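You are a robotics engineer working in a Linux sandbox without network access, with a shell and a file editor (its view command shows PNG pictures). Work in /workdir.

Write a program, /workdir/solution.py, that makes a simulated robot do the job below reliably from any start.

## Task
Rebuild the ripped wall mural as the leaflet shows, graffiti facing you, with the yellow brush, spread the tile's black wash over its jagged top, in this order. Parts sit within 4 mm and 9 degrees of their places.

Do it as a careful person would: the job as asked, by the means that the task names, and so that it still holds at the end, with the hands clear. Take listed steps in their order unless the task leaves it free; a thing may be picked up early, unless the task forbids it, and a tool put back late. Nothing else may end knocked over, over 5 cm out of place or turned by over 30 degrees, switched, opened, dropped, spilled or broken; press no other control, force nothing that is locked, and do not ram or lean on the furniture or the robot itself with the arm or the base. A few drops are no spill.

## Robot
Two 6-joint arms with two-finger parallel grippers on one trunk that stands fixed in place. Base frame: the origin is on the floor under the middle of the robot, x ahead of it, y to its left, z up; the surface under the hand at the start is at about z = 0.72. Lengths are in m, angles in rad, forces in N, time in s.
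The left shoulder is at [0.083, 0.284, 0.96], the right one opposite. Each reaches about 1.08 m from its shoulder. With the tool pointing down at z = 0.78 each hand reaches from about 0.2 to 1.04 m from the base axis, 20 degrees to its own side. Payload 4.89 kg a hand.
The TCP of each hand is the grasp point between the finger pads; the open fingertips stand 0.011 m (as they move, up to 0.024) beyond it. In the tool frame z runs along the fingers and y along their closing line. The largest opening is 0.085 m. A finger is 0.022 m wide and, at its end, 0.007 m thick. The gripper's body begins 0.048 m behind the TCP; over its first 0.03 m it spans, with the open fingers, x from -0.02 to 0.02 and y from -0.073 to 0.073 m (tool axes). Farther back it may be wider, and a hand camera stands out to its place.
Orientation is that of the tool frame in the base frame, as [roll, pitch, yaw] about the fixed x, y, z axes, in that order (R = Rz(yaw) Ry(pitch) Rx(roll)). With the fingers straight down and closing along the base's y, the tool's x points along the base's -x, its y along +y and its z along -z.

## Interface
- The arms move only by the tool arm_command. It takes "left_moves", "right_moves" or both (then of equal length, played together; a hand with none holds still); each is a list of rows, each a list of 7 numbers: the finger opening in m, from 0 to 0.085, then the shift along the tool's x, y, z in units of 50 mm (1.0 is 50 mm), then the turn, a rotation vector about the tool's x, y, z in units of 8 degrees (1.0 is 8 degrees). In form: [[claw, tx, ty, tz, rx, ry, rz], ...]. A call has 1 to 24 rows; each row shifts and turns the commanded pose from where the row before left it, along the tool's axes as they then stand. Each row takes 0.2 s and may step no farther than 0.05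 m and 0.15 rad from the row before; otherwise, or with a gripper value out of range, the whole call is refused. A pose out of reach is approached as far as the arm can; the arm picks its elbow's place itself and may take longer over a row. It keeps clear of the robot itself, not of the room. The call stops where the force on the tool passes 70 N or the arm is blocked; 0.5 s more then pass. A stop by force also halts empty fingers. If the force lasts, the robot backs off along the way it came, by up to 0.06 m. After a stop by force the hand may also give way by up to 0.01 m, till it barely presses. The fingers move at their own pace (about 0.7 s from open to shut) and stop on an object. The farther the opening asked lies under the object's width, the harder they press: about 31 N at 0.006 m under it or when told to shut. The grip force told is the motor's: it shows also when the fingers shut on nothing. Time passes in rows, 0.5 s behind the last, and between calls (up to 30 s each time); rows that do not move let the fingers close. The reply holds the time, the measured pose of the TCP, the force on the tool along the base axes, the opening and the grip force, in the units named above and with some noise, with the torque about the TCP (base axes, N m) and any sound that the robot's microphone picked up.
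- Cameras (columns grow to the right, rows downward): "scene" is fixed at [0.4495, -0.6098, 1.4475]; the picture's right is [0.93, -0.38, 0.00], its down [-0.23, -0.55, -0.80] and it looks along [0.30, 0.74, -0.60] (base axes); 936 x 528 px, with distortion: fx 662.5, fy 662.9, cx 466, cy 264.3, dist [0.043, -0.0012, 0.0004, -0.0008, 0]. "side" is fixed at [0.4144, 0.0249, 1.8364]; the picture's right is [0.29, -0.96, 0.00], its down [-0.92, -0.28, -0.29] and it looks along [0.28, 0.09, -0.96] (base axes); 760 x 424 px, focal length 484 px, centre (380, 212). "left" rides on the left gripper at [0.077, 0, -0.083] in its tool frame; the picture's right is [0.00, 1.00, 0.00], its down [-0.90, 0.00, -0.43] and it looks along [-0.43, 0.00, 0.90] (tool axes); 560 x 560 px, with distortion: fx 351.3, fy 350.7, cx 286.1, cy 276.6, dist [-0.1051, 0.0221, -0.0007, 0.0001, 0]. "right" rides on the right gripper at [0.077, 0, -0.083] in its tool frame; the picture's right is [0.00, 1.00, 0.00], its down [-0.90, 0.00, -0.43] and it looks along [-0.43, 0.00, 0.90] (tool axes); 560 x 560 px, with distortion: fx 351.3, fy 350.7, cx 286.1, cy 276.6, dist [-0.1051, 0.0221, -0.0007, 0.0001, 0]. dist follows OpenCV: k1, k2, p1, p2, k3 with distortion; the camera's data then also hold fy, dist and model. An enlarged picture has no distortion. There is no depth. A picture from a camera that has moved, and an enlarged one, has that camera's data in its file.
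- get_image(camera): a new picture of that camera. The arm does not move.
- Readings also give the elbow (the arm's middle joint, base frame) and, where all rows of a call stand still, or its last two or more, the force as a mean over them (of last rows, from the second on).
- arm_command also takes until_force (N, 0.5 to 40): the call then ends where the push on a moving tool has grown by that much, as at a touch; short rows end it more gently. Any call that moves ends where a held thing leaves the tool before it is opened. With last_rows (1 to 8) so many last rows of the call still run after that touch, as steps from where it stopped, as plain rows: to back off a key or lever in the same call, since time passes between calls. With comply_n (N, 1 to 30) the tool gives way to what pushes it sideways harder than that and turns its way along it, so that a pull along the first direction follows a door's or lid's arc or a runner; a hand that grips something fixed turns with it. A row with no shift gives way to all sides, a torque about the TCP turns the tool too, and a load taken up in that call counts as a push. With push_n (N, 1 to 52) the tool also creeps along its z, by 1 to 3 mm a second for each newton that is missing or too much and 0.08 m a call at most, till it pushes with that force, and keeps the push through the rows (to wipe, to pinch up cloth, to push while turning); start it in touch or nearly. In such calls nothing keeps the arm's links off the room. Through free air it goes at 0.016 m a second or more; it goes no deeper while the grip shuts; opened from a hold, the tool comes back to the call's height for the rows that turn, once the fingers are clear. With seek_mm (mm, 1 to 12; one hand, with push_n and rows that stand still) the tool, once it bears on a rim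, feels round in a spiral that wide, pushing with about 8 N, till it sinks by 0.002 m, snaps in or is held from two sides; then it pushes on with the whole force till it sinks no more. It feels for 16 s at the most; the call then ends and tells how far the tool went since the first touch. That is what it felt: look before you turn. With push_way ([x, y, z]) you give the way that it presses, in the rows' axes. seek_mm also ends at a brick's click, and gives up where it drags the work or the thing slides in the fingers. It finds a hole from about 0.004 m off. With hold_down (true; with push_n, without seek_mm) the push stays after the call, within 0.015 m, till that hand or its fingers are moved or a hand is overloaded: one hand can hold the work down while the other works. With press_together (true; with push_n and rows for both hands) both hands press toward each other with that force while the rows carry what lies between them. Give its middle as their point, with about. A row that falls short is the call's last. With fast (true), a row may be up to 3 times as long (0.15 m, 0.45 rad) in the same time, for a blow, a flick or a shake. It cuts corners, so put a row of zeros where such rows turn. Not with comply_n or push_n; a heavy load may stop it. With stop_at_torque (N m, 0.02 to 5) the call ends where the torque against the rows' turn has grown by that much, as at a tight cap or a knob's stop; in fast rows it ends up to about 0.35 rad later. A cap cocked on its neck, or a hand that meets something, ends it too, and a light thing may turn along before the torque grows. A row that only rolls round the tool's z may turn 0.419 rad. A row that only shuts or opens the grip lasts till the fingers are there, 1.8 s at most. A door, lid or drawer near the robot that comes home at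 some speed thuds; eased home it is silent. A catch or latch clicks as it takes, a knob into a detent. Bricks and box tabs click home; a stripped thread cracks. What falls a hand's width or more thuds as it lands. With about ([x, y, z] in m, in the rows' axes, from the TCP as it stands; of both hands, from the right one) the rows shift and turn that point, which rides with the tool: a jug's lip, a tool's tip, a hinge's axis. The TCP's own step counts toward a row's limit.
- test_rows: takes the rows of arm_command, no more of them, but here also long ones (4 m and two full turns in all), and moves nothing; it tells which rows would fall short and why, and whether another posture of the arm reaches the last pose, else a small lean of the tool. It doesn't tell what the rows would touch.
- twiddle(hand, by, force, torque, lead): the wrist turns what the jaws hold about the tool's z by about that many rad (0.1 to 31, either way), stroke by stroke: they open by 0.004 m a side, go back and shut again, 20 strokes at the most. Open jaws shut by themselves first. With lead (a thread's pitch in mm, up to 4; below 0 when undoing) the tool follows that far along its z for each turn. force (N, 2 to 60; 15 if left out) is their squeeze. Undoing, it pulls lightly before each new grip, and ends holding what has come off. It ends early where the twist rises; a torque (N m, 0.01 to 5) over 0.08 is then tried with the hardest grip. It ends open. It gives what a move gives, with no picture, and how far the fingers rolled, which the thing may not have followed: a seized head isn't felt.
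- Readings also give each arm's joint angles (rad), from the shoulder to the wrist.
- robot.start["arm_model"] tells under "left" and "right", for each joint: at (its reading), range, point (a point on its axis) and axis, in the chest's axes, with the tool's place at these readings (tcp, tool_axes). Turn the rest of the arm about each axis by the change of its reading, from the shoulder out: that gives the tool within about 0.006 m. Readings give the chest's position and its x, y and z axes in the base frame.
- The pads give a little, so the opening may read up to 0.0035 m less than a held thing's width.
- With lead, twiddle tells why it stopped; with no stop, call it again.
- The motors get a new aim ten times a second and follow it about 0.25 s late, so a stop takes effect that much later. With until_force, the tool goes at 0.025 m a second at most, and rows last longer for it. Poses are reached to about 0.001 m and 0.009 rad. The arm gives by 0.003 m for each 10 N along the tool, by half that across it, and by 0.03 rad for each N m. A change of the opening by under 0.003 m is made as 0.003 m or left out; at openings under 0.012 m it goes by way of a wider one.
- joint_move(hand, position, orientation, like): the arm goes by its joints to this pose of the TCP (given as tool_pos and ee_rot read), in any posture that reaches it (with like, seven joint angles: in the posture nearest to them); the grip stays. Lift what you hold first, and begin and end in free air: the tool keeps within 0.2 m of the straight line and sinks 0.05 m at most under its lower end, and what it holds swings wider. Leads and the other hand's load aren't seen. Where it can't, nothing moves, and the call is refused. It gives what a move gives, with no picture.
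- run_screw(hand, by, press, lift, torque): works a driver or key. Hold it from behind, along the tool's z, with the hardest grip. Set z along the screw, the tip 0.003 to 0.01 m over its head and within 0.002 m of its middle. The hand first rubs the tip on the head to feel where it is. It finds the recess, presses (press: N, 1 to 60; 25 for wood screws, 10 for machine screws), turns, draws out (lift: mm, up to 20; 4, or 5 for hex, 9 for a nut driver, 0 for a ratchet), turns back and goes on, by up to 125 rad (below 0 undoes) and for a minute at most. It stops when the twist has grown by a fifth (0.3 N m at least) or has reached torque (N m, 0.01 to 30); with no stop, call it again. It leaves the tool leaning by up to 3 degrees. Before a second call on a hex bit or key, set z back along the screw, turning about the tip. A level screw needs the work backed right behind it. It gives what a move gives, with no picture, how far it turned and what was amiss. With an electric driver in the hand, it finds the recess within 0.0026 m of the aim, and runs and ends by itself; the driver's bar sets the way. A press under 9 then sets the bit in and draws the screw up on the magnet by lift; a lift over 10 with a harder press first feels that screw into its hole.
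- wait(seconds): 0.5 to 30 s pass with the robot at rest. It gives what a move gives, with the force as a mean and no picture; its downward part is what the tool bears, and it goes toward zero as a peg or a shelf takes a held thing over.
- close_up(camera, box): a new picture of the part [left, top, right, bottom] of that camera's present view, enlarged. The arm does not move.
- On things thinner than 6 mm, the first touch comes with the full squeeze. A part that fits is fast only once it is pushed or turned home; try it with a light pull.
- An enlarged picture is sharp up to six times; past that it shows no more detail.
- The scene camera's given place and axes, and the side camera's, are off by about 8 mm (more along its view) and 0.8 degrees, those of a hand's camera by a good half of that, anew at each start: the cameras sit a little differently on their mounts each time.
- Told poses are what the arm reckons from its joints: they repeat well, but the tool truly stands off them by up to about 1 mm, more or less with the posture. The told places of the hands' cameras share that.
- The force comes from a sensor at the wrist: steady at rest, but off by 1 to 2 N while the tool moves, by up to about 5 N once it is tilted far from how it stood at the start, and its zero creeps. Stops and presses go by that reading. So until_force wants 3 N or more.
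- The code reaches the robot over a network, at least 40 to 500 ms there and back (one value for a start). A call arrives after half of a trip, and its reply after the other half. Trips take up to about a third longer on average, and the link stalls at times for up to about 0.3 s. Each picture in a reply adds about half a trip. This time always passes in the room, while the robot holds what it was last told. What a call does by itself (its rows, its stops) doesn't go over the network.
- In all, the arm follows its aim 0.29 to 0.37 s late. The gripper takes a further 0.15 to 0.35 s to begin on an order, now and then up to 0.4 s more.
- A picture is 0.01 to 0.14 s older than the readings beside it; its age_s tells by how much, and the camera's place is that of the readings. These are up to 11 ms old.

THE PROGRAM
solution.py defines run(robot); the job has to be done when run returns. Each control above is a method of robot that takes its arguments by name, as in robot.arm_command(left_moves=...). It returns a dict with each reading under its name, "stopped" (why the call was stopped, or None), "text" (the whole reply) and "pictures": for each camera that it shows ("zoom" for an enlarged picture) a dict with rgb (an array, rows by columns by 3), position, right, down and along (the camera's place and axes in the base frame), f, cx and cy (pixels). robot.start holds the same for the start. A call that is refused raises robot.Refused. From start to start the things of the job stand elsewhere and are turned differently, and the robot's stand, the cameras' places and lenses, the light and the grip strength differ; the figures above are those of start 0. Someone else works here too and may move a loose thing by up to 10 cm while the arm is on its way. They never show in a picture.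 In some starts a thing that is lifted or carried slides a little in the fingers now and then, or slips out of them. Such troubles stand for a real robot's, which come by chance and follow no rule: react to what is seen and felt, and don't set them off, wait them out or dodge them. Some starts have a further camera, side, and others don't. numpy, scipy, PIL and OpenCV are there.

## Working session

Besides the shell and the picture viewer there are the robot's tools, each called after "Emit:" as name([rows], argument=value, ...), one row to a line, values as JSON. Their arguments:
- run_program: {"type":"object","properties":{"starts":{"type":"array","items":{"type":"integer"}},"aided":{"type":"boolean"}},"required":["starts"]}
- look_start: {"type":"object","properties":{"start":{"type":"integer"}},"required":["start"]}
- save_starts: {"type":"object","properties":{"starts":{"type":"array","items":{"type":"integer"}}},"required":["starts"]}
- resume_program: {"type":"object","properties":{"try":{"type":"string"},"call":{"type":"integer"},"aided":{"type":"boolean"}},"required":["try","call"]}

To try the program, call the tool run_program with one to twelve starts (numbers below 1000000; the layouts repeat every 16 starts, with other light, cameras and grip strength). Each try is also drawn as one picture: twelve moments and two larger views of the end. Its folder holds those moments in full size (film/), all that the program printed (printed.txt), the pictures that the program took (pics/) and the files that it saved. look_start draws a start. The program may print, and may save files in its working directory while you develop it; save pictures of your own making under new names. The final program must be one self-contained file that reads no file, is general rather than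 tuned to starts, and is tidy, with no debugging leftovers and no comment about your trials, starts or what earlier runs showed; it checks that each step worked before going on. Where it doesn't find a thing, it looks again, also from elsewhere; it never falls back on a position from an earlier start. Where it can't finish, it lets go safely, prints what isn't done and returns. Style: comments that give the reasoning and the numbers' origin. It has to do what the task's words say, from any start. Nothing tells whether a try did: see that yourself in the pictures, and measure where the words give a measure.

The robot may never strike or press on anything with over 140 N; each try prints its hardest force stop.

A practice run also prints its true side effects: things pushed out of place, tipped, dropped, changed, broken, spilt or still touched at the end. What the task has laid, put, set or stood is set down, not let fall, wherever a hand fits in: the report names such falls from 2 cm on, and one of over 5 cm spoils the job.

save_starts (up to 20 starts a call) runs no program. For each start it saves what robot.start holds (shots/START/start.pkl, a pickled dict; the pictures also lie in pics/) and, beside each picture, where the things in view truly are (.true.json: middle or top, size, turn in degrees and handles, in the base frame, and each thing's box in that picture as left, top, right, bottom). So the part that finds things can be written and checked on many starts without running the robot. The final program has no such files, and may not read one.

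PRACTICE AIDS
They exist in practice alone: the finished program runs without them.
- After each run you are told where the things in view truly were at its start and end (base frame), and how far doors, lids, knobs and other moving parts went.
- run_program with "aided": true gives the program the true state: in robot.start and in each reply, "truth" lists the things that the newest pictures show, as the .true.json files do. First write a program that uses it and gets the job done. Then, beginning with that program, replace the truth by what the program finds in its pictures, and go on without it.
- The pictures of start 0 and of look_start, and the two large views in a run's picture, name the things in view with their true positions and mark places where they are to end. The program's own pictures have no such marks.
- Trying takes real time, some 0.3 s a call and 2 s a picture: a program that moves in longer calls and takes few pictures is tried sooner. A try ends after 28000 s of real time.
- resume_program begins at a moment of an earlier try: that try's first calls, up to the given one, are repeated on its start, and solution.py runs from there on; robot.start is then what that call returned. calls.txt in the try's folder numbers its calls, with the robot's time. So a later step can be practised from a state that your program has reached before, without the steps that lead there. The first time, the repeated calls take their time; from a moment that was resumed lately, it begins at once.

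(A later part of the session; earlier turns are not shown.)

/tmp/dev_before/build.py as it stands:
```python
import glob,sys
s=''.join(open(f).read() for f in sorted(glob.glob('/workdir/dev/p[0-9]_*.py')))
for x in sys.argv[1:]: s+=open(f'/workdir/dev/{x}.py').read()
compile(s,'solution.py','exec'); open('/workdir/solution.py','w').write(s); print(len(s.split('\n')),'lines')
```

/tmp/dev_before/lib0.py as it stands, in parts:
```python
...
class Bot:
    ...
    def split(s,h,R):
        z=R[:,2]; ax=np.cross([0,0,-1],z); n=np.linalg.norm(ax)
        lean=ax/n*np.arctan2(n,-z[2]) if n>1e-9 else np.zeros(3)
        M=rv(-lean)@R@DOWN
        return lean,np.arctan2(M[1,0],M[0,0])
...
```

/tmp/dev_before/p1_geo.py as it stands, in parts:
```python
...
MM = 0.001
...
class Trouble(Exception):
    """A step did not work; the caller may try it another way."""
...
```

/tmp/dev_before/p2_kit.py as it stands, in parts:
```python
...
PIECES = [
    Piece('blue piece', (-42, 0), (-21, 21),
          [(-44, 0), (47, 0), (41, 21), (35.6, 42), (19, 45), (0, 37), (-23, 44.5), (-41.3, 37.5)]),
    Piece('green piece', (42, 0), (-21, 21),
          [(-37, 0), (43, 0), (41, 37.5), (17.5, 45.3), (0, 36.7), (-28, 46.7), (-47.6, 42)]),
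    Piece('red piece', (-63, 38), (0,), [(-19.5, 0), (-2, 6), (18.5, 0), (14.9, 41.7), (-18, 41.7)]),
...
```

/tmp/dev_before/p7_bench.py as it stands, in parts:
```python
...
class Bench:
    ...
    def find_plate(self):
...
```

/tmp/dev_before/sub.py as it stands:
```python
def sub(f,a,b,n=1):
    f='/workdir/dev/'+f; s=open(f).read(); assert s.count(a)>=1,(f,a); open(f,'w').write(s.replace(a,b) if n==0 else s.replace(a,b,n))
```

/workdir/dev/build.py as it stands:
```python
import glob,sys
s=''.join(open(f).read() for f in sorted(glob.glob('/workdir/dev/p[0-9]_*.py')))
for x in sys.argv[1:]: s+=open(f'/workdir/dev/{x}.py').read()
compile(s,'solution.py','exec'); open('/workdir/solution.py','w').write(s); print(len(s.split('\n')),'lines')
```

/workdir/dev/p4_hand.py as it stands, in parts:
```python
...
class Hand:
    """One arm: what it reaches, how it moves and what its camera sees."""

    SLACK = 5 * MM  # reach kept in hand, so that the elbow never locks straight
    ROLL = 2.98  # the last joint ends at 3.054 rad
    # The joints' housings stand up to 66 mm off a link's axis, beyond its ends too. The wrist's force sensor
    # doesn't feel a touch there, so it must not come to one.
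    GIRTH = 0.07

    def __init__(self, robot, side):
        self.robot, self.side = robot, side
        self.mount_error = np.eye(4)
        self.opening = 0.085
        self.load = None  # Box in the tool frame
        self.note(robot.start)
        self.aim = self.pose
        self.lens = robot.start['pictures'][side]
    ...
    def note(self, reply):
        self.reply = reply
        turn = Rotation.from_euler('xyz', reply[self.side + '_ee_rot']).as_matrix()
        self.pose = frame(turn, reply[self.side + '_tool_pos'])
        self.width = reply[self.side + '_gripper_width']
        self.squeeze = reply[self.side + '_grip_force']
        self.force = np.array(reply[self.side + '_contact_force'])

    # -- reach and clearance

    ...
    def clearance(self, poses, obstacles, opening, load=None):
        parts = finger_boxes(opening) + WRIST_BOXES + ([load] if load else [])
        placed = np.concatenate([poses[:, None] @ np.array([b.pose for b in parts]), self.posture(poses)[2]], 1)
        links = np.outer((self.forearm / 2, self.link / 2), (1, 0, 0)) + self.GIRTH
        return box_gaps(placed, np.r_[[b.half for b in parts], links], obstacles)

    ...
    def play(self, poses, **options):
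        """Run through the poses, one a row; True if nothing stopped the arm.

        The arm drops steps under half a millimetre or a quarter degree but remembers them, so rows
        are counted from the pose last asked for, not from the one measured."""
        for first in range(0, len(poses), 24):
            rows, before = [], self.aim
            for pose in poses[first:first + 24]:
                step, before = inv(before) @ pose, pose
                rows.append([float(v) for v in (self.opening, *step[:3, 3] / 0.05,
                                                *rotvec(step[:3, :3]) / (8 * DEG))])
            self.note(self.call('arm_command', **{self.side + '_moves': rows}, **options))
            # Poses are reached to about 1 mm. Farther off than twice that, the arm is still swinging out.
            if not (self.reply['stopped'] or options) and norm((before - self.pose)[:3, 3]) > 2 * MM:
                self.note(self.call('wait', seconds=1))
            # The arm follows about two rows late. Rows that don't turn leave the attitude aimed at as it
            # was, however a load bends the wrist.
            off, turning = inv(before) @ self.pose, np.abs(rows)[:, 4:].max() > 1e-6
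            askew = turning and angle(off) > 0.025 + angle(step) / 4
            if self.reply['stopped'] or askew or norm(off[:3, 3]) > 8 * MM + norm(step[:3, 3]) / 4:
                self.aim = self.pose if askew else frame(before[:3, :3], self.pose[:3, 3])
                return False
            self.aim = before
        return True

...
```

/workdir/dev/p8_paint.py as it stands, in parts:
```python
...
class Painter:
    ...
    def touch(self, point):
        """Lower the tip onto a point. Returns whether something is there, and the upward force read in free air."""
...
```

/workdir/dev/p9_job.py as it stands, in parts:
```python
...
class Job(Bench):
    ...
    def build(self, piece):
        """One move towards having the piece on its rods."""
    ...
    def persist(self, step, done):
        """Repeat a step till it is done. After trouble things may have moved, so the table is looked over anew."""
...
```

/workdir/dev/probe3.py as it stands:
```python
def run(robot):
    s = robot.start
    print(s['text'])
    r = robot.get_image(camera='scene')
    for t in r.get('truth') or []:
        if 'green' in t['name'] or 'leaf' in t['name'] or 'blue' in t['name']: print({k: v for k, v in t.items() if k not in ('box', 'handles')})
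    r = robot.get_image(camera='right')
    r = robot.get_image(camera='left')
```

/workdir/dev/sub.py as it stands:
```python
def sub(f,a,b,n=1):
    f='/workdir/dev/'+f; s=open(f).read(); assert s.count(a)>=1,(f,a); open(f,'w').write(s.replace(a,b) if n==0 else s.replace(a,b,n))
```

```bash
cd /workdir/dev && python3 - <<'E'
from sub import sub
f='p4_hand.py'
sub(f,'''    # The joints' housings stand up to 66 mm off a link's axis, beyond its ends too. The wrist's force sensor
    # doesn't feel a touch there, so it must not come to one.
    GIRTH = 0.07
''','''    # How far the forearm and the wrist's link stand off their axes with their housings: beyond the ends, across
    # and up. Generous, as the force sensor doesn't feel what they touch.
    GIRTHS = np.array([(70, 70, 70), (55, 60, 60)]) * MM
''')
sub(f,'+ self.GIRTH\n','+ self.GIRTHS\n')
E
cd /workdir; (timeout 520 python3 -B dev/t_mc3.py 0 1 2 3 4 5 6 7 > /tmp/new_a.txt 2>&1 & timeout 520 python3 -B dev/t_mc3.py 8 9 10 11 12 13 14 15 > /tmp/new_b.txt 2>&1; wait); paste <(cat /tmp/old_[ab].txt) <(cat /tmp/new_[ab].txt) | awk -F'\t' '$1!=$2'; grep -h "brush\|NONE" /tmp/new_[ab].txt
```

```text
0 blue 0 l1.6	0 blue 0 l1.7
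0 blue 2 l2.1	0 blue 2 l2.3
0 green 1 r1.6	0 green 1 r2.2
0 yellow 0 l0.0	0 yellow 0 l0.2
1 blue 1 l2.2	1 blue 1 l2.6
bad 0 of 168 ferry 4 cost 0.88 cpu 75 worst 1	bad 0 of 168 ferry 4 cost 0.89 cpu 85 worst 2
11 top 2 l0.0	11 top 2 l0.7
12 green 0 r1.6	12 green 0 r2.1
13 blue 0 l1.7	13 blue 0 l1.8
14 yellow 0 l1.6>l0.0	14 yellow 0 l2.6>l0.0
14 yellow 1 l1.5>l0.0	14 yellow 1 l2.7>l0.0
15 blue 1 l1.6	15 blue 1 l2.6
bad 1 of 168 ferry 11 cost 0.86 cpu 92 worst 4	bad 1 of 168 ferry 11 cost 0.87 cpu 105 worst 3
0 brush [('l', 1.5, True), ('r', 1.5, True)]
1 brush [('l', 1.5, True), ('r', 1.5, True)]
2 brush [('l', 1.5, True), ('r', 1.5, True)]
3 brush [('l', 1.5, True), ('r', 1.5, True)]
4 brush [('r', 1.5, True), ('l', 1.7, True)]
5 brush [('l', 1.5, True), ('r', 1.5, True)]
6 brush [('l', 1.5, True), ('r', 1.5, True)]
7 brush [('l', 1.5, True), ('r', 1.5, True)]
8 brush [('l', 1.5, True), ('r', 1.5, True)]
9 brush [('l', 1.5, True), ('r', 1.5, True)]
10 brush [('l', 1.5, True), ('r', 1.5, True)]
11 brush [('l', 1.5, True), ('r', 1.5, True)]
12 brush [('l', 1.5, True), ('r', 1.5, True)]
13 brush [('l', 1.5, True), ('r', 1.5, True)]
14 yellow 2 NONE
14 brush [('l', 1.5, True)]
15 brush [('l', 1.5, True), ('r', 1.5, True)]
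```

```bash
cd /workdir && grep -l "brush is not where\|tile is not where\|no hand got at the brush" runs/*/printed.txt; cp dev/probe3.py solution.py
```

```text
runs/027_start10/printed.txt
runs/028_start10/printed.txt
runs/028_start13/printed.txt
runs/033_start15/printed.txt
runs/033_start3/printed.txt
runs/033_start5/printed.txt
```

Emit:
resume_program(try="041_start54", call=128, aided=false)

```text
start 54: the program ran to its end; ended at 299 s after 3 calls; force stops 0; side effects: none; picture: runs/043_start54/film.png
truly, at the start (base frame, m): blue wall piece middle [0.908, -0.295, 0.743], turned -120.0 degrees; green wall piece middle [0.768, 0.228, 0.744], turned -97.0 degrees; red wall piece middle [0.869, -0.177, 0.741], turned 97.0 degrees; purple wall piece middle [0.705, 0.081, 0.741], turned 86.0 degrees; yellow wall piece middle [0.9, 0.363, 0.741], turned 55.0 degrees; small wall piece middle [0.781, -0.336, 0.736], turned -6.0 degrees; jagged wall top middle [0.649, 0.263, 0.748], turned -47.0 degrees; yellow brush middle [0.668, -0.066, 0.744], turned -65.0 degrees; wash tile middle [0.65, -0.25, 0.724], turned -87.0 degrees; brush rest middle [0.663, -0.058, 0.732], turned -65.0 degrees; mould plate middle [0.71, -0.392, 0.75], turned -90.0 degrees; mould plate middle [0.71, -0.436, 0.75], turned -90.0 degrees
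truly, at the end (base frame, m): blue wall piece middle [0.819, 0.062, 0.763], turned -90.0 degrees; green wall piece middle [0.856, 0.244, 0.744], turned -104.0 degrees; red wall piece middle [0.869, -0.177, 0.741], turned 97.0 degrees; purple wall piece middle [0.705, 0.081, 0.741], turned 86.0 degrees; yellow wall piece middle [0.9, 0.363, 0.741], turned 55.0 degrees; small wall piece middle [0.781, -0.336, 0.736], turned -6.0 degrees; jagged wall top middle [0.649, 0.263, 0.748], turned -47.0 degrees; yellow brush middle [0.668, -0.066, 0.744], turned -65.0 degrees; leaflet middle [1.03, 0.052, 0.853], turned -83.0 degrees; brush rest middle [0.663, -0.058, 0.732], turned -65.0 degrees
t: 298.3
left_tool_pos: [0.4187, 0.4171, 1.08]
left_ee_rot: [3.137, 0.0, -3.135]
left_contact_force: [-0.3, 0.1, -0.4]
left_torque: [-0.01, -0.04, 0.0]
left_gripper_width: 0.0851
left_grip_force: 0.1
left_joint angles: [-0.37, -0.377, 0.0, 2.033, 1.658, 1.576, -0.363]
left_elbow: [-0.0831, 0.357, 1.3551]
right_tool_pos: [0.8542, 0.2284, 0.7726]
right_ee_rot: [3.126, -0.703, 1.344]
right_contact_force: [0.8, -0.3, -1.5]
right_torque: [0.2, 0.04, 0.07]
right_gripper_width: 0.0524
right_grip_force: 0.1
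right_joint angles: [0.433, 1.492, 0.0, 0.293, 2.278, 1.045, 2.372]
right_elbow: [0.442, -0.236, 0.9929]
right joints allow a turn about the tool's z of: [0.698, -5.411]
the right forearm leant on something, up to 32 N
chest position: [-0.0011, 0.0001, 0.96]
chest axes: [[1.0, 0.0, 0.0011], [0.0, 1.0, 0.0001], [-0.0011, -0.0001, 1.0]]
hardest press of base, trunk or arm so far: 32 N
```

```bash
cd /workdir && cp dev/final_041.py solution.py
```

```text
(no output)
```

```bash
cd /workdir/dev && python3 - <<'E'
from sub import sub
f='p4_hand.py'
sub(f,'''        self.force = np.array(reply[self.side + '_contact_force'])
''','''        self.force = np.array(reply[self.side + '_contact_force'])
        self.leaning = 'leant on' in reply['text']  # with one of its links; only the text tells that
''')
sub(f,'''            rows, before = [], self.aim
''','''            rows, before, was_leaning = [], self.aim, self.leaning
''')
sub(f,'''            # Poses are reached to about 1 mm. Farther off''','''            if self.leaning and not was_leaning:  # the move that frees the arm may report it too
                self.aim = self.pose
                raise Trouble(f'the {self.side} arm touched something')
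            # Poses are reached to about 1 mm. Farther off''')
open('ex_thin.py','w').write('\nHand.GIRTHS = np.array([(35, 58, 35), (55, 60, 60)]) * MM\n')
E
cd /workdir && awk 'length>120 {print FILENAME": "FNR}' dev/p[0-9]_*.py; python3 dev/build.py spy ex_thin
```

```text
1949 lines
```

Emit:
run_program(starts=[54], aided=true)

```text
start 54: the program ran to its end; ended at 1004 s after 412 calls; force stops 0; side effects: none; picture: runs/044_start54/film.png
truly, at the start (base frame, m): blue wall piece middle [0.908, -0.295, 0.743], turned -120.0 degrees; green wall piece middle [0.768, 0.228, 0.744], turned -97.0 degrees; red wall piece middle [0.869, -0.177, 0.741], turned 97.0 degrees; purple wall piece middle [0.705, 0.081, 0.741], turned 86.0 degrees; yellow wall piece middle [0.9, 0.363, 0.741], turned 55.0 degrees; small wall piece middle [0.781, -0.336, 0.736], turned -6.0 degrees; jagged wall top middle [0.649, 0.263, 0.748], turned -47.0 degrees; yellow brush middle [0.668, -0.066, 0.744], turned -65.0 degrees; wash tile middle [0.65, -0.25, 0.724], turned -87.0 degrees; brush rest middle [0.663, -0.058, 0.732], turned -65.0 degrees; mould plate middle [0.71, -0.392, 0.75], turned -90.0 degrees; mould plate middle [0.71, -0.436, 0.75], turned -90.0 degrees
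truly, at the end (base frame, m): blue wall piece middle [0.819, 0.06, 0.763], turned -90.0 degrees; green wall piece middle [0.82, -0.02, 0.764], turned -90.0 degrees; red wall piece middle [0.82, 0.084, 0.799], turned -90.0 degrees; purple wall piece middle [0.819, -0.042, 0.799], turned -90.0 degrees; yellow wall piece middle [0.82, 0.021, 0.799], turned -90.0 degrees; small wall piece middle [0.821, -0.041, 0.836], turned -90.0 degrees; jagged wall top middle [0.82, 0.039, 0.848], turned 90.0 degrees; yellow brush middle [0.67, -0.067, 0.744], turned -65.0 degrees; mould plate middle [0.71, -0.48, 0.75], turned -90.0 degrees; mould plate middle [0.71, -0.524, 0.75], turned -90.0 degrees; mould plate middle [0.71, -0.436, 0.75], turned -90.0 degrees; mould plate middle [0.71, -0.568, 0.75], turned -90.0 degrees
29|69s cal True [0.8193 0.0199] -90.03 [[-1.7, -2.1, -6.7], [-1.4, -1.5, -7.5]] 26 cpu 1
74|176s survey 45 cpu 15 183 blue[0.1 -1.5 0.0|0.9] green[0.1 -0.8 0.0|-0.4] red[0.6 0.8 0.0|0.2] purple[-0.2 0.3 0.0|0.0] yellow[-1.4 -0.2 0.0|-0.1] small[0.1 0.3 0.0|0.3] jagged[0.7 -0.2 0.0|0.4] tile[-0.7 -0.4 4.0|-179.8] brush[2.0 -0.9 0.0|-0.2]
95|225s blue r c2.6 lean10 hover [-0.6 0.0 0.0|0.6] n6 mount n8 | h 1 [1.5 0.3 0.0|-0.0]
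the green piece is not where it was seen; looking again
122|276s survey 24 cpu 9 151 green[1.0 -0.3 0.0|0.0] red[0.3 0.9 0.0|-0.1] purple[-0.2 -0.0 0.0|0.1] yellow[-1.4 -0.5 0.0|-0.2] small[0.2 0.4 0.0|0.4] jagged[0.7 -0.4 0.0|0.5] tile[-0.7 -0.2 4.0|-179.8] brush[0.9 -0.7 0.0|-0.2]
143|327s green l c2.5 lean-0 hover [0.3 -0.0 0.0|-0.1] n5 mount n9 | h 2 [1.1 -0.8 0.0|-0.0]
168|381s red r c0.3 lean10 hover [-0.3 0.5 0.0|0.1] n9 mount n9 | h 0 [0.7 -0.7 0.0|-0.0]
195|441s purple l c0.0 lean-0 hover [-1.0 -0.6 0.0|0.2] n8 mount n12 | h 0 [1.1 0.2 0.0|-0.0]
223|499s yellow l c0.0 lean-0 hover [-1.0 -0.7 0.0|-0.2] n9 mount n12 | h 1 [-0.4 0.3 0.0|-0.0]
248|550s small r c2.8 lean-10 hover [1.0 0.0 0.0|-0.6] n9 mount n9 | h 0 [0.1 -1.8 0.0|-0.0]
273|605s jagged l c0.0 lean-0 hover [-0.0 -0.4 0.0|0.4] n9 mount n9 | h 1 [0.5 -0.7 0.0|-0.0]
tip [60. 62.] 290|641s cover None
tip [58.8 63.3] tip [59.1 62.6] 341|798s cover 0.996
tip [59.1 62.6] tip [59.2 62.4] tip [59.2 62.3] 399|974s cover 0.996
408|994s brush tilt 8/0 d [0. 2. 0.] off home [2.7 1.5 0. ]
The mural is rebuilt and its top is washed.
412|1004s end
```

```bash
cd /workdir && python3 dev/build.py spy
```

```text
1947 lines
```

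Emit:
run_program(starts=[54], aided=true)

```text
start 54: the program ran to its end; ended at 1033 s after 431 calls; force stops 0; side effects: none; picture: runs/045_start54/film.png
truly, at the start (base frame, m): blue wall piece middle [0.908, -0.295, 0.743], turned -120.0 degrees; green wall piece middle [0.768, 0.228, 0.744], turned -97.0 degrees; red wall piece middle [0.869, -0.177, 0.741], turned 97.0 degrees; purple wall piece middle [0.705, 0.081, 0.741], turned 86.0 degrees; yellow wall piece middle [0.9, 0.363, 0.741], turned 55.0 degrees; small wall piece middle [0.781, -0.336, 0.736], turned -6.0 degrees; jagged wall top middle [0.649, 0.263, 0.748], turned -47.0 degrees; yellow brush middle [0.668, -0.066, 0.744], turned -65.0 degrees; wash tile middle [0.65, -0.25, 0.724], turned -87.0 degrees; brush rest middle [0.663, -0.058, 0.732], turned -65.0 degrees; mould plate middle [0.71, -0.392, 0.75], turned -90.0 degrees; mould plate middle [0.71, -0.436, 0.75], turned -90.0 degrees
truly, at the end (base frame, m): blue wall piece middle [0.82, 0.06, 0.763], turned -90.0 degrees; green wall piece middle [0.819, -0.021, 0.764], turned -90.0 degrees; red wall piece middle [0.819, 0.083, 0.799], turned -90.0 degrees; purple wall piece middle [0.819, -0.043, 0.799], turned -90.0 degrees; yellow wall piece middle [0.82, 0.02, 0.799], turned -90.0 degrees; small wall piece middle [0.819, -0.041, 0.836], turned -91.0 degrees; jagged wall top middle [0.82, 0.039, 0.848], turned 89.0 degrees; yellow brush middle [0.668, -0.067, 0.744], turned -65.0 degrees; mould plate middle [0.71, -0.48, 0.75], turned -90.0 degrees; mould plate middle [0.71, -0.524, 0.75], turned -90.0 degrees; mould plate middle [0.71, -0.436, 0.75], turned -90.0 degrees; mould plate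 middle [0.71, -0.568, 0.75], turned -90.0 degrees
28|68s cal True [0.8193 0.0199] -90.03 [[-2.0, -2.2, -6.8], [-1.5, -1.8, -7.5]] 25 cpu 1
69|160s survey 41 cpu 17 188 blue[0.1 -1.6 0.0|0.9] green[0.2 -0.8 0.0|-0.3] red[0.5 0.9 0.0|0.2] purple[-0.2 0.3 0.0|-0.2] yellow[-1.4 -0.1 0.0|-0.2] small[0.2 0.4 0.0|0.2] jagged[1.0 -0.2 0.0|0.4] tile[-0.5 -0.4 4.0|-179.8] brush[1.6 -1.0 0.0|-0.2]
92|215s blue r c2.6 lean10 hover [-0.8 -0.1 0.0|0.6] n8 mount n8 | h 1 [0.5 -0.7 0.0|-0.0]
112|263s green r c1.7 lean40 hover [-0.9 -0.1 0.0|-0.3] n5 mount n8 | h 0 [-0.9 -0.7 0.0|-0.0]
134|311s red r c0.3 lean10 hover [-0.5 0.5 0.0|0.0] n6 mount n9 | h 0 [0.7 0.4 0.0|-0.0]
161|372s purple l c0.0 lean-0 hover [-1.2 -0.7 0.0|0.1] n8 mount n12 | h 0 [0.1 0.3 0.0|-0.0]
189|433s yellow l c0.0 lean-0 hover [-1.1 -1.0 0.0|-0.1] n9 mount n12 | h 1 [-0.4 0.3 0.0|-0.0]
the small piece is not where it was seen; looking again
229|507s survey 28 cpu 9 167 small[-0.4 0.8 0.0|0.2] jagged[0.8 -0.3 0.0|0.4] tile[-0.4 -0.3 4.0|-179.8] brush[0.7 -0.6 0.0|-0.3]
229|507s small r c0.4 lean-0 FERRY [ 0.77 -0.3 ] w37
267|577s small r c0.6 lean-0 hover [-0.2 0.3 0.0|-0.7] n5 mount n8 | h -1 [0.1 0.3 0.0|-0.0]
294|635s jagged l c0.0 lean-0 hover [-0.1 -0.4 0.0|0.5] n9 mount n11 | h 1 [-0.5 -0.7 0.0|-0.0]
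tip [60.8 62.8] 311|672s cover None
tip [59.8 64. ] tip [60.5 62.8] 360|826s cover 0.985
tip [60.2 63.3] tip [61.4 62. ] tip [60.5 62.8] 418|1002s cover 1.0
427|1022s brush tilt 9/0 d [-0.  2.  0.] off home [2.3 0.1 0. ]
The mural is rebuilt and its top is washed.
431|1033s end
```

```bash
cd /workdir && python3 dev/build.py && for r in $(ls runs | tail -2); do echo $r; python3 - <<E
import json
C=json.load(open('runs/$r/calls.json'))
print([(c['n'],c['tag'],l) for c in C for l in c['rep'].get('text','').split('\n') if 'leant' in l], C[-1]['rep']['text'].split('\n')[-1])
E
done
```

```text
1878 lines
044_start54
[] chest axes: [[1.0, 0.0, 0.0], [0.0, 1.0, 0.0], [0.0, 0.0, 1.0]]
045_start54
[] chest axes: [[1.0, 0.0, 0.0], [0.0, 1.0, 0.0], [0.0, 0.0, 1.0]]
```

```bash
cd /workdir && python3 -B - <<'E'
import pickle
s=pickle.load(open('shots/0/start.pkl','rb'))
open('dev/ex_resume.py','w').write('''
_run2=run
class Shim:
    def __init__(s,r):
        s.r=r; s.Refused=r.Refused; s.start=dict(r.start); s.start['arm_model']=%r
        s.start['chest position']=[0.0002,0.0,0.96]
        s.start['pictures']={c:r.get_image(camera=c)['pictures'][c] for c in ('left','right')}
    def __getattr__(s,k): return getattr(s.r,k)
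def _work(self):
    self.find_plate()
    for piece in PIECES[:2]:
        self.persist(lambda: self.build(piece), lambda: piece in self.built)
Job.work=_work
def run(robot): _run2(Shim(robot))
''' % (s['arm_model'],))
E
cat > dev/ex_thin.py <<'E'

Hand.GIRTHS = np.array([(35, 58, 35), (55, 60, 60)]) * MM
E
cat > dev/ex_right.py <<'E'

_takes=Job.takes
def _tk(self,*a,**k):
    r=_takes(self,*a,**k)
    if self.failures.total()==0: r=sorted(r,key=lambda t:t.cost+2*(t.hand.side=='left'))
    return r
Job.takes=_tk
E
python3 dev/build.py spy ex_thin ex_right ex_resume
```

```text
1970 lines
```

Emit:
resume_program(try="041_start54", call=121, aided=true)

```text
start 54: the program ran to its end; ended at 563 s after 131 calls; force stops 0; side effects: none; picture: runs/046_start54/film.png
truly, at the start (base frame, m): blue wall piece middle [0.908, -0.295, 0.743], turned -120.0 degrees; green wall piece middle [0.768, 0.228, 0.744], turned -97.0 degrees; red wall piece middle [0.869, -0.177, 0.741], turned 97.0 degrees; purple wall piece middle [0.705, 0.081, 0.741], turned 86.0 degrees; yellow wall piece middle [0.9, 0.363, 0.741], turned 55.0 degrees; small wall piece middle [0.781, -0.336, 0.736], turned -6.0 degrees; jagged wall top middle [0.649, 0.263, 0.748], turned -47.0 degrees; yellow brush middle [0.668, -0.066, 0.744], turned -65.0 degrees; wash tile middle [0.65, -0.25, 0.724], turned -87.0 degrees; brush rest middle [0.663, -0.058, 0.732], turned -65.0 degrees; mould plate middle [0.71, -0.392, 0.75], turned -90.0 degrees; mould plate middle [0.71, -0.436, 0.75], turned -90.0 degrees
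truly, at the end (base frame, m): blue wall piece middle [0.819, 0.062, 0.763], turned -90.0 degrees; green wall piece middle [0.819, -0.021, 0.764], turned -90.0 degrees; red wall piece middle [0.869, -0.177, 0.741], turned 97.0 degrees; purple wall piece middle [0.705, 0.081, 0.741], turned 86.0 degrees; yellow wall piece middle [0.9, 0.363, 0.741], turned 55.0 degrees; small wall piece middle [0.781, -0.336, 0.736], turned -6.0 degrees; jagged wall top middle [0.649, 0.263, 0.748], turned -47.0 degrees; yellow brush middle [0.668, -0.066, 0.744], turned -65.0 degrees; mould plate middle [0.71, -0.48, 0.75], turned -90.0 degrees; mould plate middle [0.71, -0.524, 0.75], turned -90.0 degrees; mould plate middle [0.71, -0.436, 0.75], turned -90.0 degrees; mould plate middle [0.71, -0.568, 0.75], turned -90.0 degrees
28|341s cal True [0.8194 0.0199] -90.06 [[-1.8, -2.1, -7.0], [-1.0, -1.5, -7.7]] 26 cpu 1
73|440s survey 45 cpu 18 175 blue?None green[0.9 0.1 0.0|0.1] red[0.4 0.8 0.0|-0.0] purple[-0.2 0.2 0.0|-0.2] yellow[-1.5 -0.5 0.0|-0.2] small[0.2 0.1 0.0|0.4] jagged[0.4 -0.2 0.0|0.4] tile[-0.3 -0.4 4.0|-179.8] brush[2.0 -1.6 0.0|-0.2]
75|443s | h 1 [1.5 0.4 0.0|-0.1]
   STOP 84 ['build:green', 'close_in:green'] stopped in row 12 (right hand): the arm was blocked (forearm on something outside); the commanded pose is now 
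the right arm touched something; looking again
106|503s survey 21 cpu 1 150 green[0.9 -0.1 0.0|0.2] red[0.3 0.9 0.0|0.1] purple[-0.2 -0.1 0.0|0.0] yellow[-1.5 -0.7 0.0|-0.2] small[0.3 0.4 0.0|0.1] jagged[0.7 -0.3 0.0|0.4] tile[-0.7 -0.3 4.0|-179.8] brush[0.8 -0.9 0.0|-0.2]
128|559s green r c2.2 lean30 hover [0.0 0.6 0.0|0.3] n7 mount n8 | h 0 [-0.9 0.3 0.0|-0.1]
The mural is rebuilt and its top is washed.
129|563s end
```

```bash
cd /workdir && python3 dev/build.py spy ex_right ex_resume
```

```text
1968 lines
```

Emit:
resume_program(try="041_start54", call=121, aided=true)

```text
start 54: the program ran to its end; ended at 517 s after 109 calls; force stops 0; side effects: none; picture: runs/047_start54/film.png
truly, at the start (base frame, m): blue wall piece middle [0.908, -0.295, 0.743], turned -120.0 degrees; green wall piece middle [0.768, 0.228, 0.744], turned -97.0 degrees; red wall piece middle [0.869, -0.177, 0.741], turned 97.0 degrees; purple wall piece middle [0.705, 0.081, 0.741], turned 86.0 degrees; yellow wall piece middle [0.9, 0.363, 0.741], turned 55.0 degrees; small wall piece middle [0.781, -0.336, 0.736], turned -6.0 degrees; jagged wall top middle [0.649, 0.263, 0.748], turned -47.0 degrees; yellow brush middle [0.668, -0.066, 0.744], turned -65.0 degrees; wash tile middle [0.65, -0.25, 0.724], turned -87.0 degrees; brush rest middle [0.663, -0.058, 0.732], turned -65.0 degrees; mould plate middle [0.71, -0.392, 0.75], turned -90.0 degrees; mould plate middle [0.71, -0.436, 0.75], turned -90.0 degrees
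truly, at the end (base frame, m): blue wall piece middle [0.819, 0.062, 0.763], turned -90.0 degrees; green wall piece middle [0.819, -0.02, 0.764], turned -89.0 degrees; red wall piece middle [0.869, -0.177, 0.741], turned 97.0 degrees; purple wall piece middle [0.705, 0.081, 0.741], turned 86.0 degrees; yellow wall piece middle [0.9, 0.363, 0.741], turned 55.0 degrees; small wall piece middle [0.781, -0.336, 0.736], turned -6.0 degrees; jagged wall top middle [0.649, 0.263, 0.748], turned -47.0 degrees; yellow brush middle [0.668, -0.066, 0.744], turned -65.0 degrees; mould plate middle [0.71, -0.48, 0.75], turned -90.0 degrees; mould plate middle [0.71, -0.524, 0.75], turned -90.0 degrees; mould plate middle [0.71, -0.436, 0.75], turned -90.0 degrees; mould plate middle [0.71, -0.568, 0.75], turned -90.0 degrees
30|344s cal True [0.8194 0.0201] -90.01 [[-1.9, -1.9, -7.1], [-1.3, -1.3, -7.6]] 28 cpu 1
77|446s survey 47 cpu 18 186 blue?None green[0.6 -0.4 0.0|0.2] red[0.7 0.7 0.0|0.1] purple[0.1 0.3 0.0|-0.1] yellow[-1.5 0.1 0.0|-0.2] small[0.5 0.4 0.0|0.5] jagged[0.9 -0.1 0.0|0.4] tile[-0.5 -0.1 4.0|-179.7] brush[1.7 -0.9 0.0|-0.1]
80|451s | h 1 [1.3 0.4 0.0|-0.0]
105|512s green r c3.7 lean30 hover [-0.1 0.5 0.0|0.3] n9 mount n9 | h 0 [-0.1 0.3 0.0|-1.0]
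The mural is rebuilt and its top is washed.
107|517s end
```

```bash
cd /workdir && python3 dev/build.py && for r in $(ls runs | tail -2); do echo $r; python3 - <<E
import json
C=json.load(open('runs/$r/calls.json'))
print([(c['n'],c['tag'],l) for c in C for l in c['rep'].get('text','').split('\n') if 'leant' in l], C[-1]['rep']['text'].split('\n')[-1])
E
done
```

```text
1878 lines
046_start54
[(84, 'build:green close_in:green', 'the right forearm leant on something, up to 81 N')] stops so far: 1
047_start54
[] chest axes: [[1.0, 0.0, 0.0], [0.0, 1.0, 0.0], [0.0, 0.0, 1.0]]
```

```bash
cd /workdir && python3 dev/build.py && cp solution.py dev/final_048.py && grep -c "Spy\|truth\|Shim" solution.py; diff dev/final_041.py solution.py
```

```text
1878 lines
0
556a557,559
>     # How far the forearm and the wrist's link stand off their axes with their housings: beyond the ends, across
>     # and up. Generous, as the force sensor doesn't feel what they touch.
>     GIRTHS = np.array([(70, 70, 70), (55, 60, 60)]) * MM
576c579
<         self.span = sum(norm(np.cross(points[j] - points[i], across)) for i, j in ((1, 3), (3, 4)))
---
>         self.upper_arm, self.forearm = (norm(np.cross(points[j] - points[i], across)) for i, j in ((1, 3), (3, 4)))
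590a594
>         self.leaning = 'leant on' in reply['text']  # with one of its links; only the text tells that
595,596c599,600
<         """For N tool poses: spare reach, the last joint's angle, and the frames (x ahead, y across)
<         of the forearm's end and of the wrist centre."""
---
>         """For N tool poses: spare reach, the last joint's angle, and frames (x along, y across) in the middle
>         of the forearm and of the wrist's link."""
606c610,611
<         forearm = wrist - self.link * link - self.beside * across
---
>         reach = out - self.link * link - self.beside * across  # from the shoulder to the forearm's end
>         length = norm(reach, axis=1)
608c613
<         slack = np.where(sine > 0.42, self.span - norm(forearm - self.root, axis=1), -1)
---
>         slack = np.where(sine > 0.42, self.upper_arm + self.forearm - length, -1)
609a615,618
>         # The elbow is up, so the forearm slopes down against that line, by the law of cosines.
>         cosine = (self.forearm ** 2 + length ** 2 - self.upper_arm ** 2) / (2 * self.forearm * length)
>         slope = np.arccos(np.clip(cosine, -1, 1))[:, None]
>         forearm = (reach * np.cos(slope) + np.cross(across, reach) * np.sin(slope)) / length[:, None]
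611,612c620,621
<         frames[:, :, :3, :3] = np.stack([link, across, np.cross(link, across)], 2)[:, None]
<         frames[:, 0, :3, 3], frames[:, 1, :3, 3] = forearm, wrist
---
>         for i, (along, end, size) in enumerate([(forearm, self.root + reach, self.forearm), (link, wrist, self.link)]):
>             frames[:, i, :3] = np.stack([along, across, np.cross(along, across), end - along * size / 2], 2)
621,625c630,632
<         joints = self.posture(poses)[2]
<         joints[:, 1, :3, 3] -= joints[:, 1, :3, 0] * self.link / 2
<         placed = np.concatenate([poses[:, None] @ np.array([b.pose for b in parts]), joints], 1)
<         halves = [b.half for b in parts] + [(0.045, 0.058, 0.045), (0.105, 0.06, 0.06)]  # wrist housings
<         return box_gaps(placed, np.array(halves), obstacles)
---
>         placed = np.concatenate([poses[:, None] @ np.array([b.pose for b in parts]), self.posture(poses)[2]], 1)
>         links = np.outer((self.forearm / 2, self.link / 2), (1, 0, 0)) + self.GIRTHS
>         return box_gaps(placed, np.r_[[b.half for b in parts], links], obstacles)
663c670
<             rows, before = [], self.aim
---
>             rows, before, was_leaning = [], self.aim, self.leaning
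668a676,678
>             if self.leaning and not was_leaning:  # the move that frees the arm may report it too
>                 self.aim = self.pose
>                 raise Trouble(f'the {self.side} arm touched something')
```

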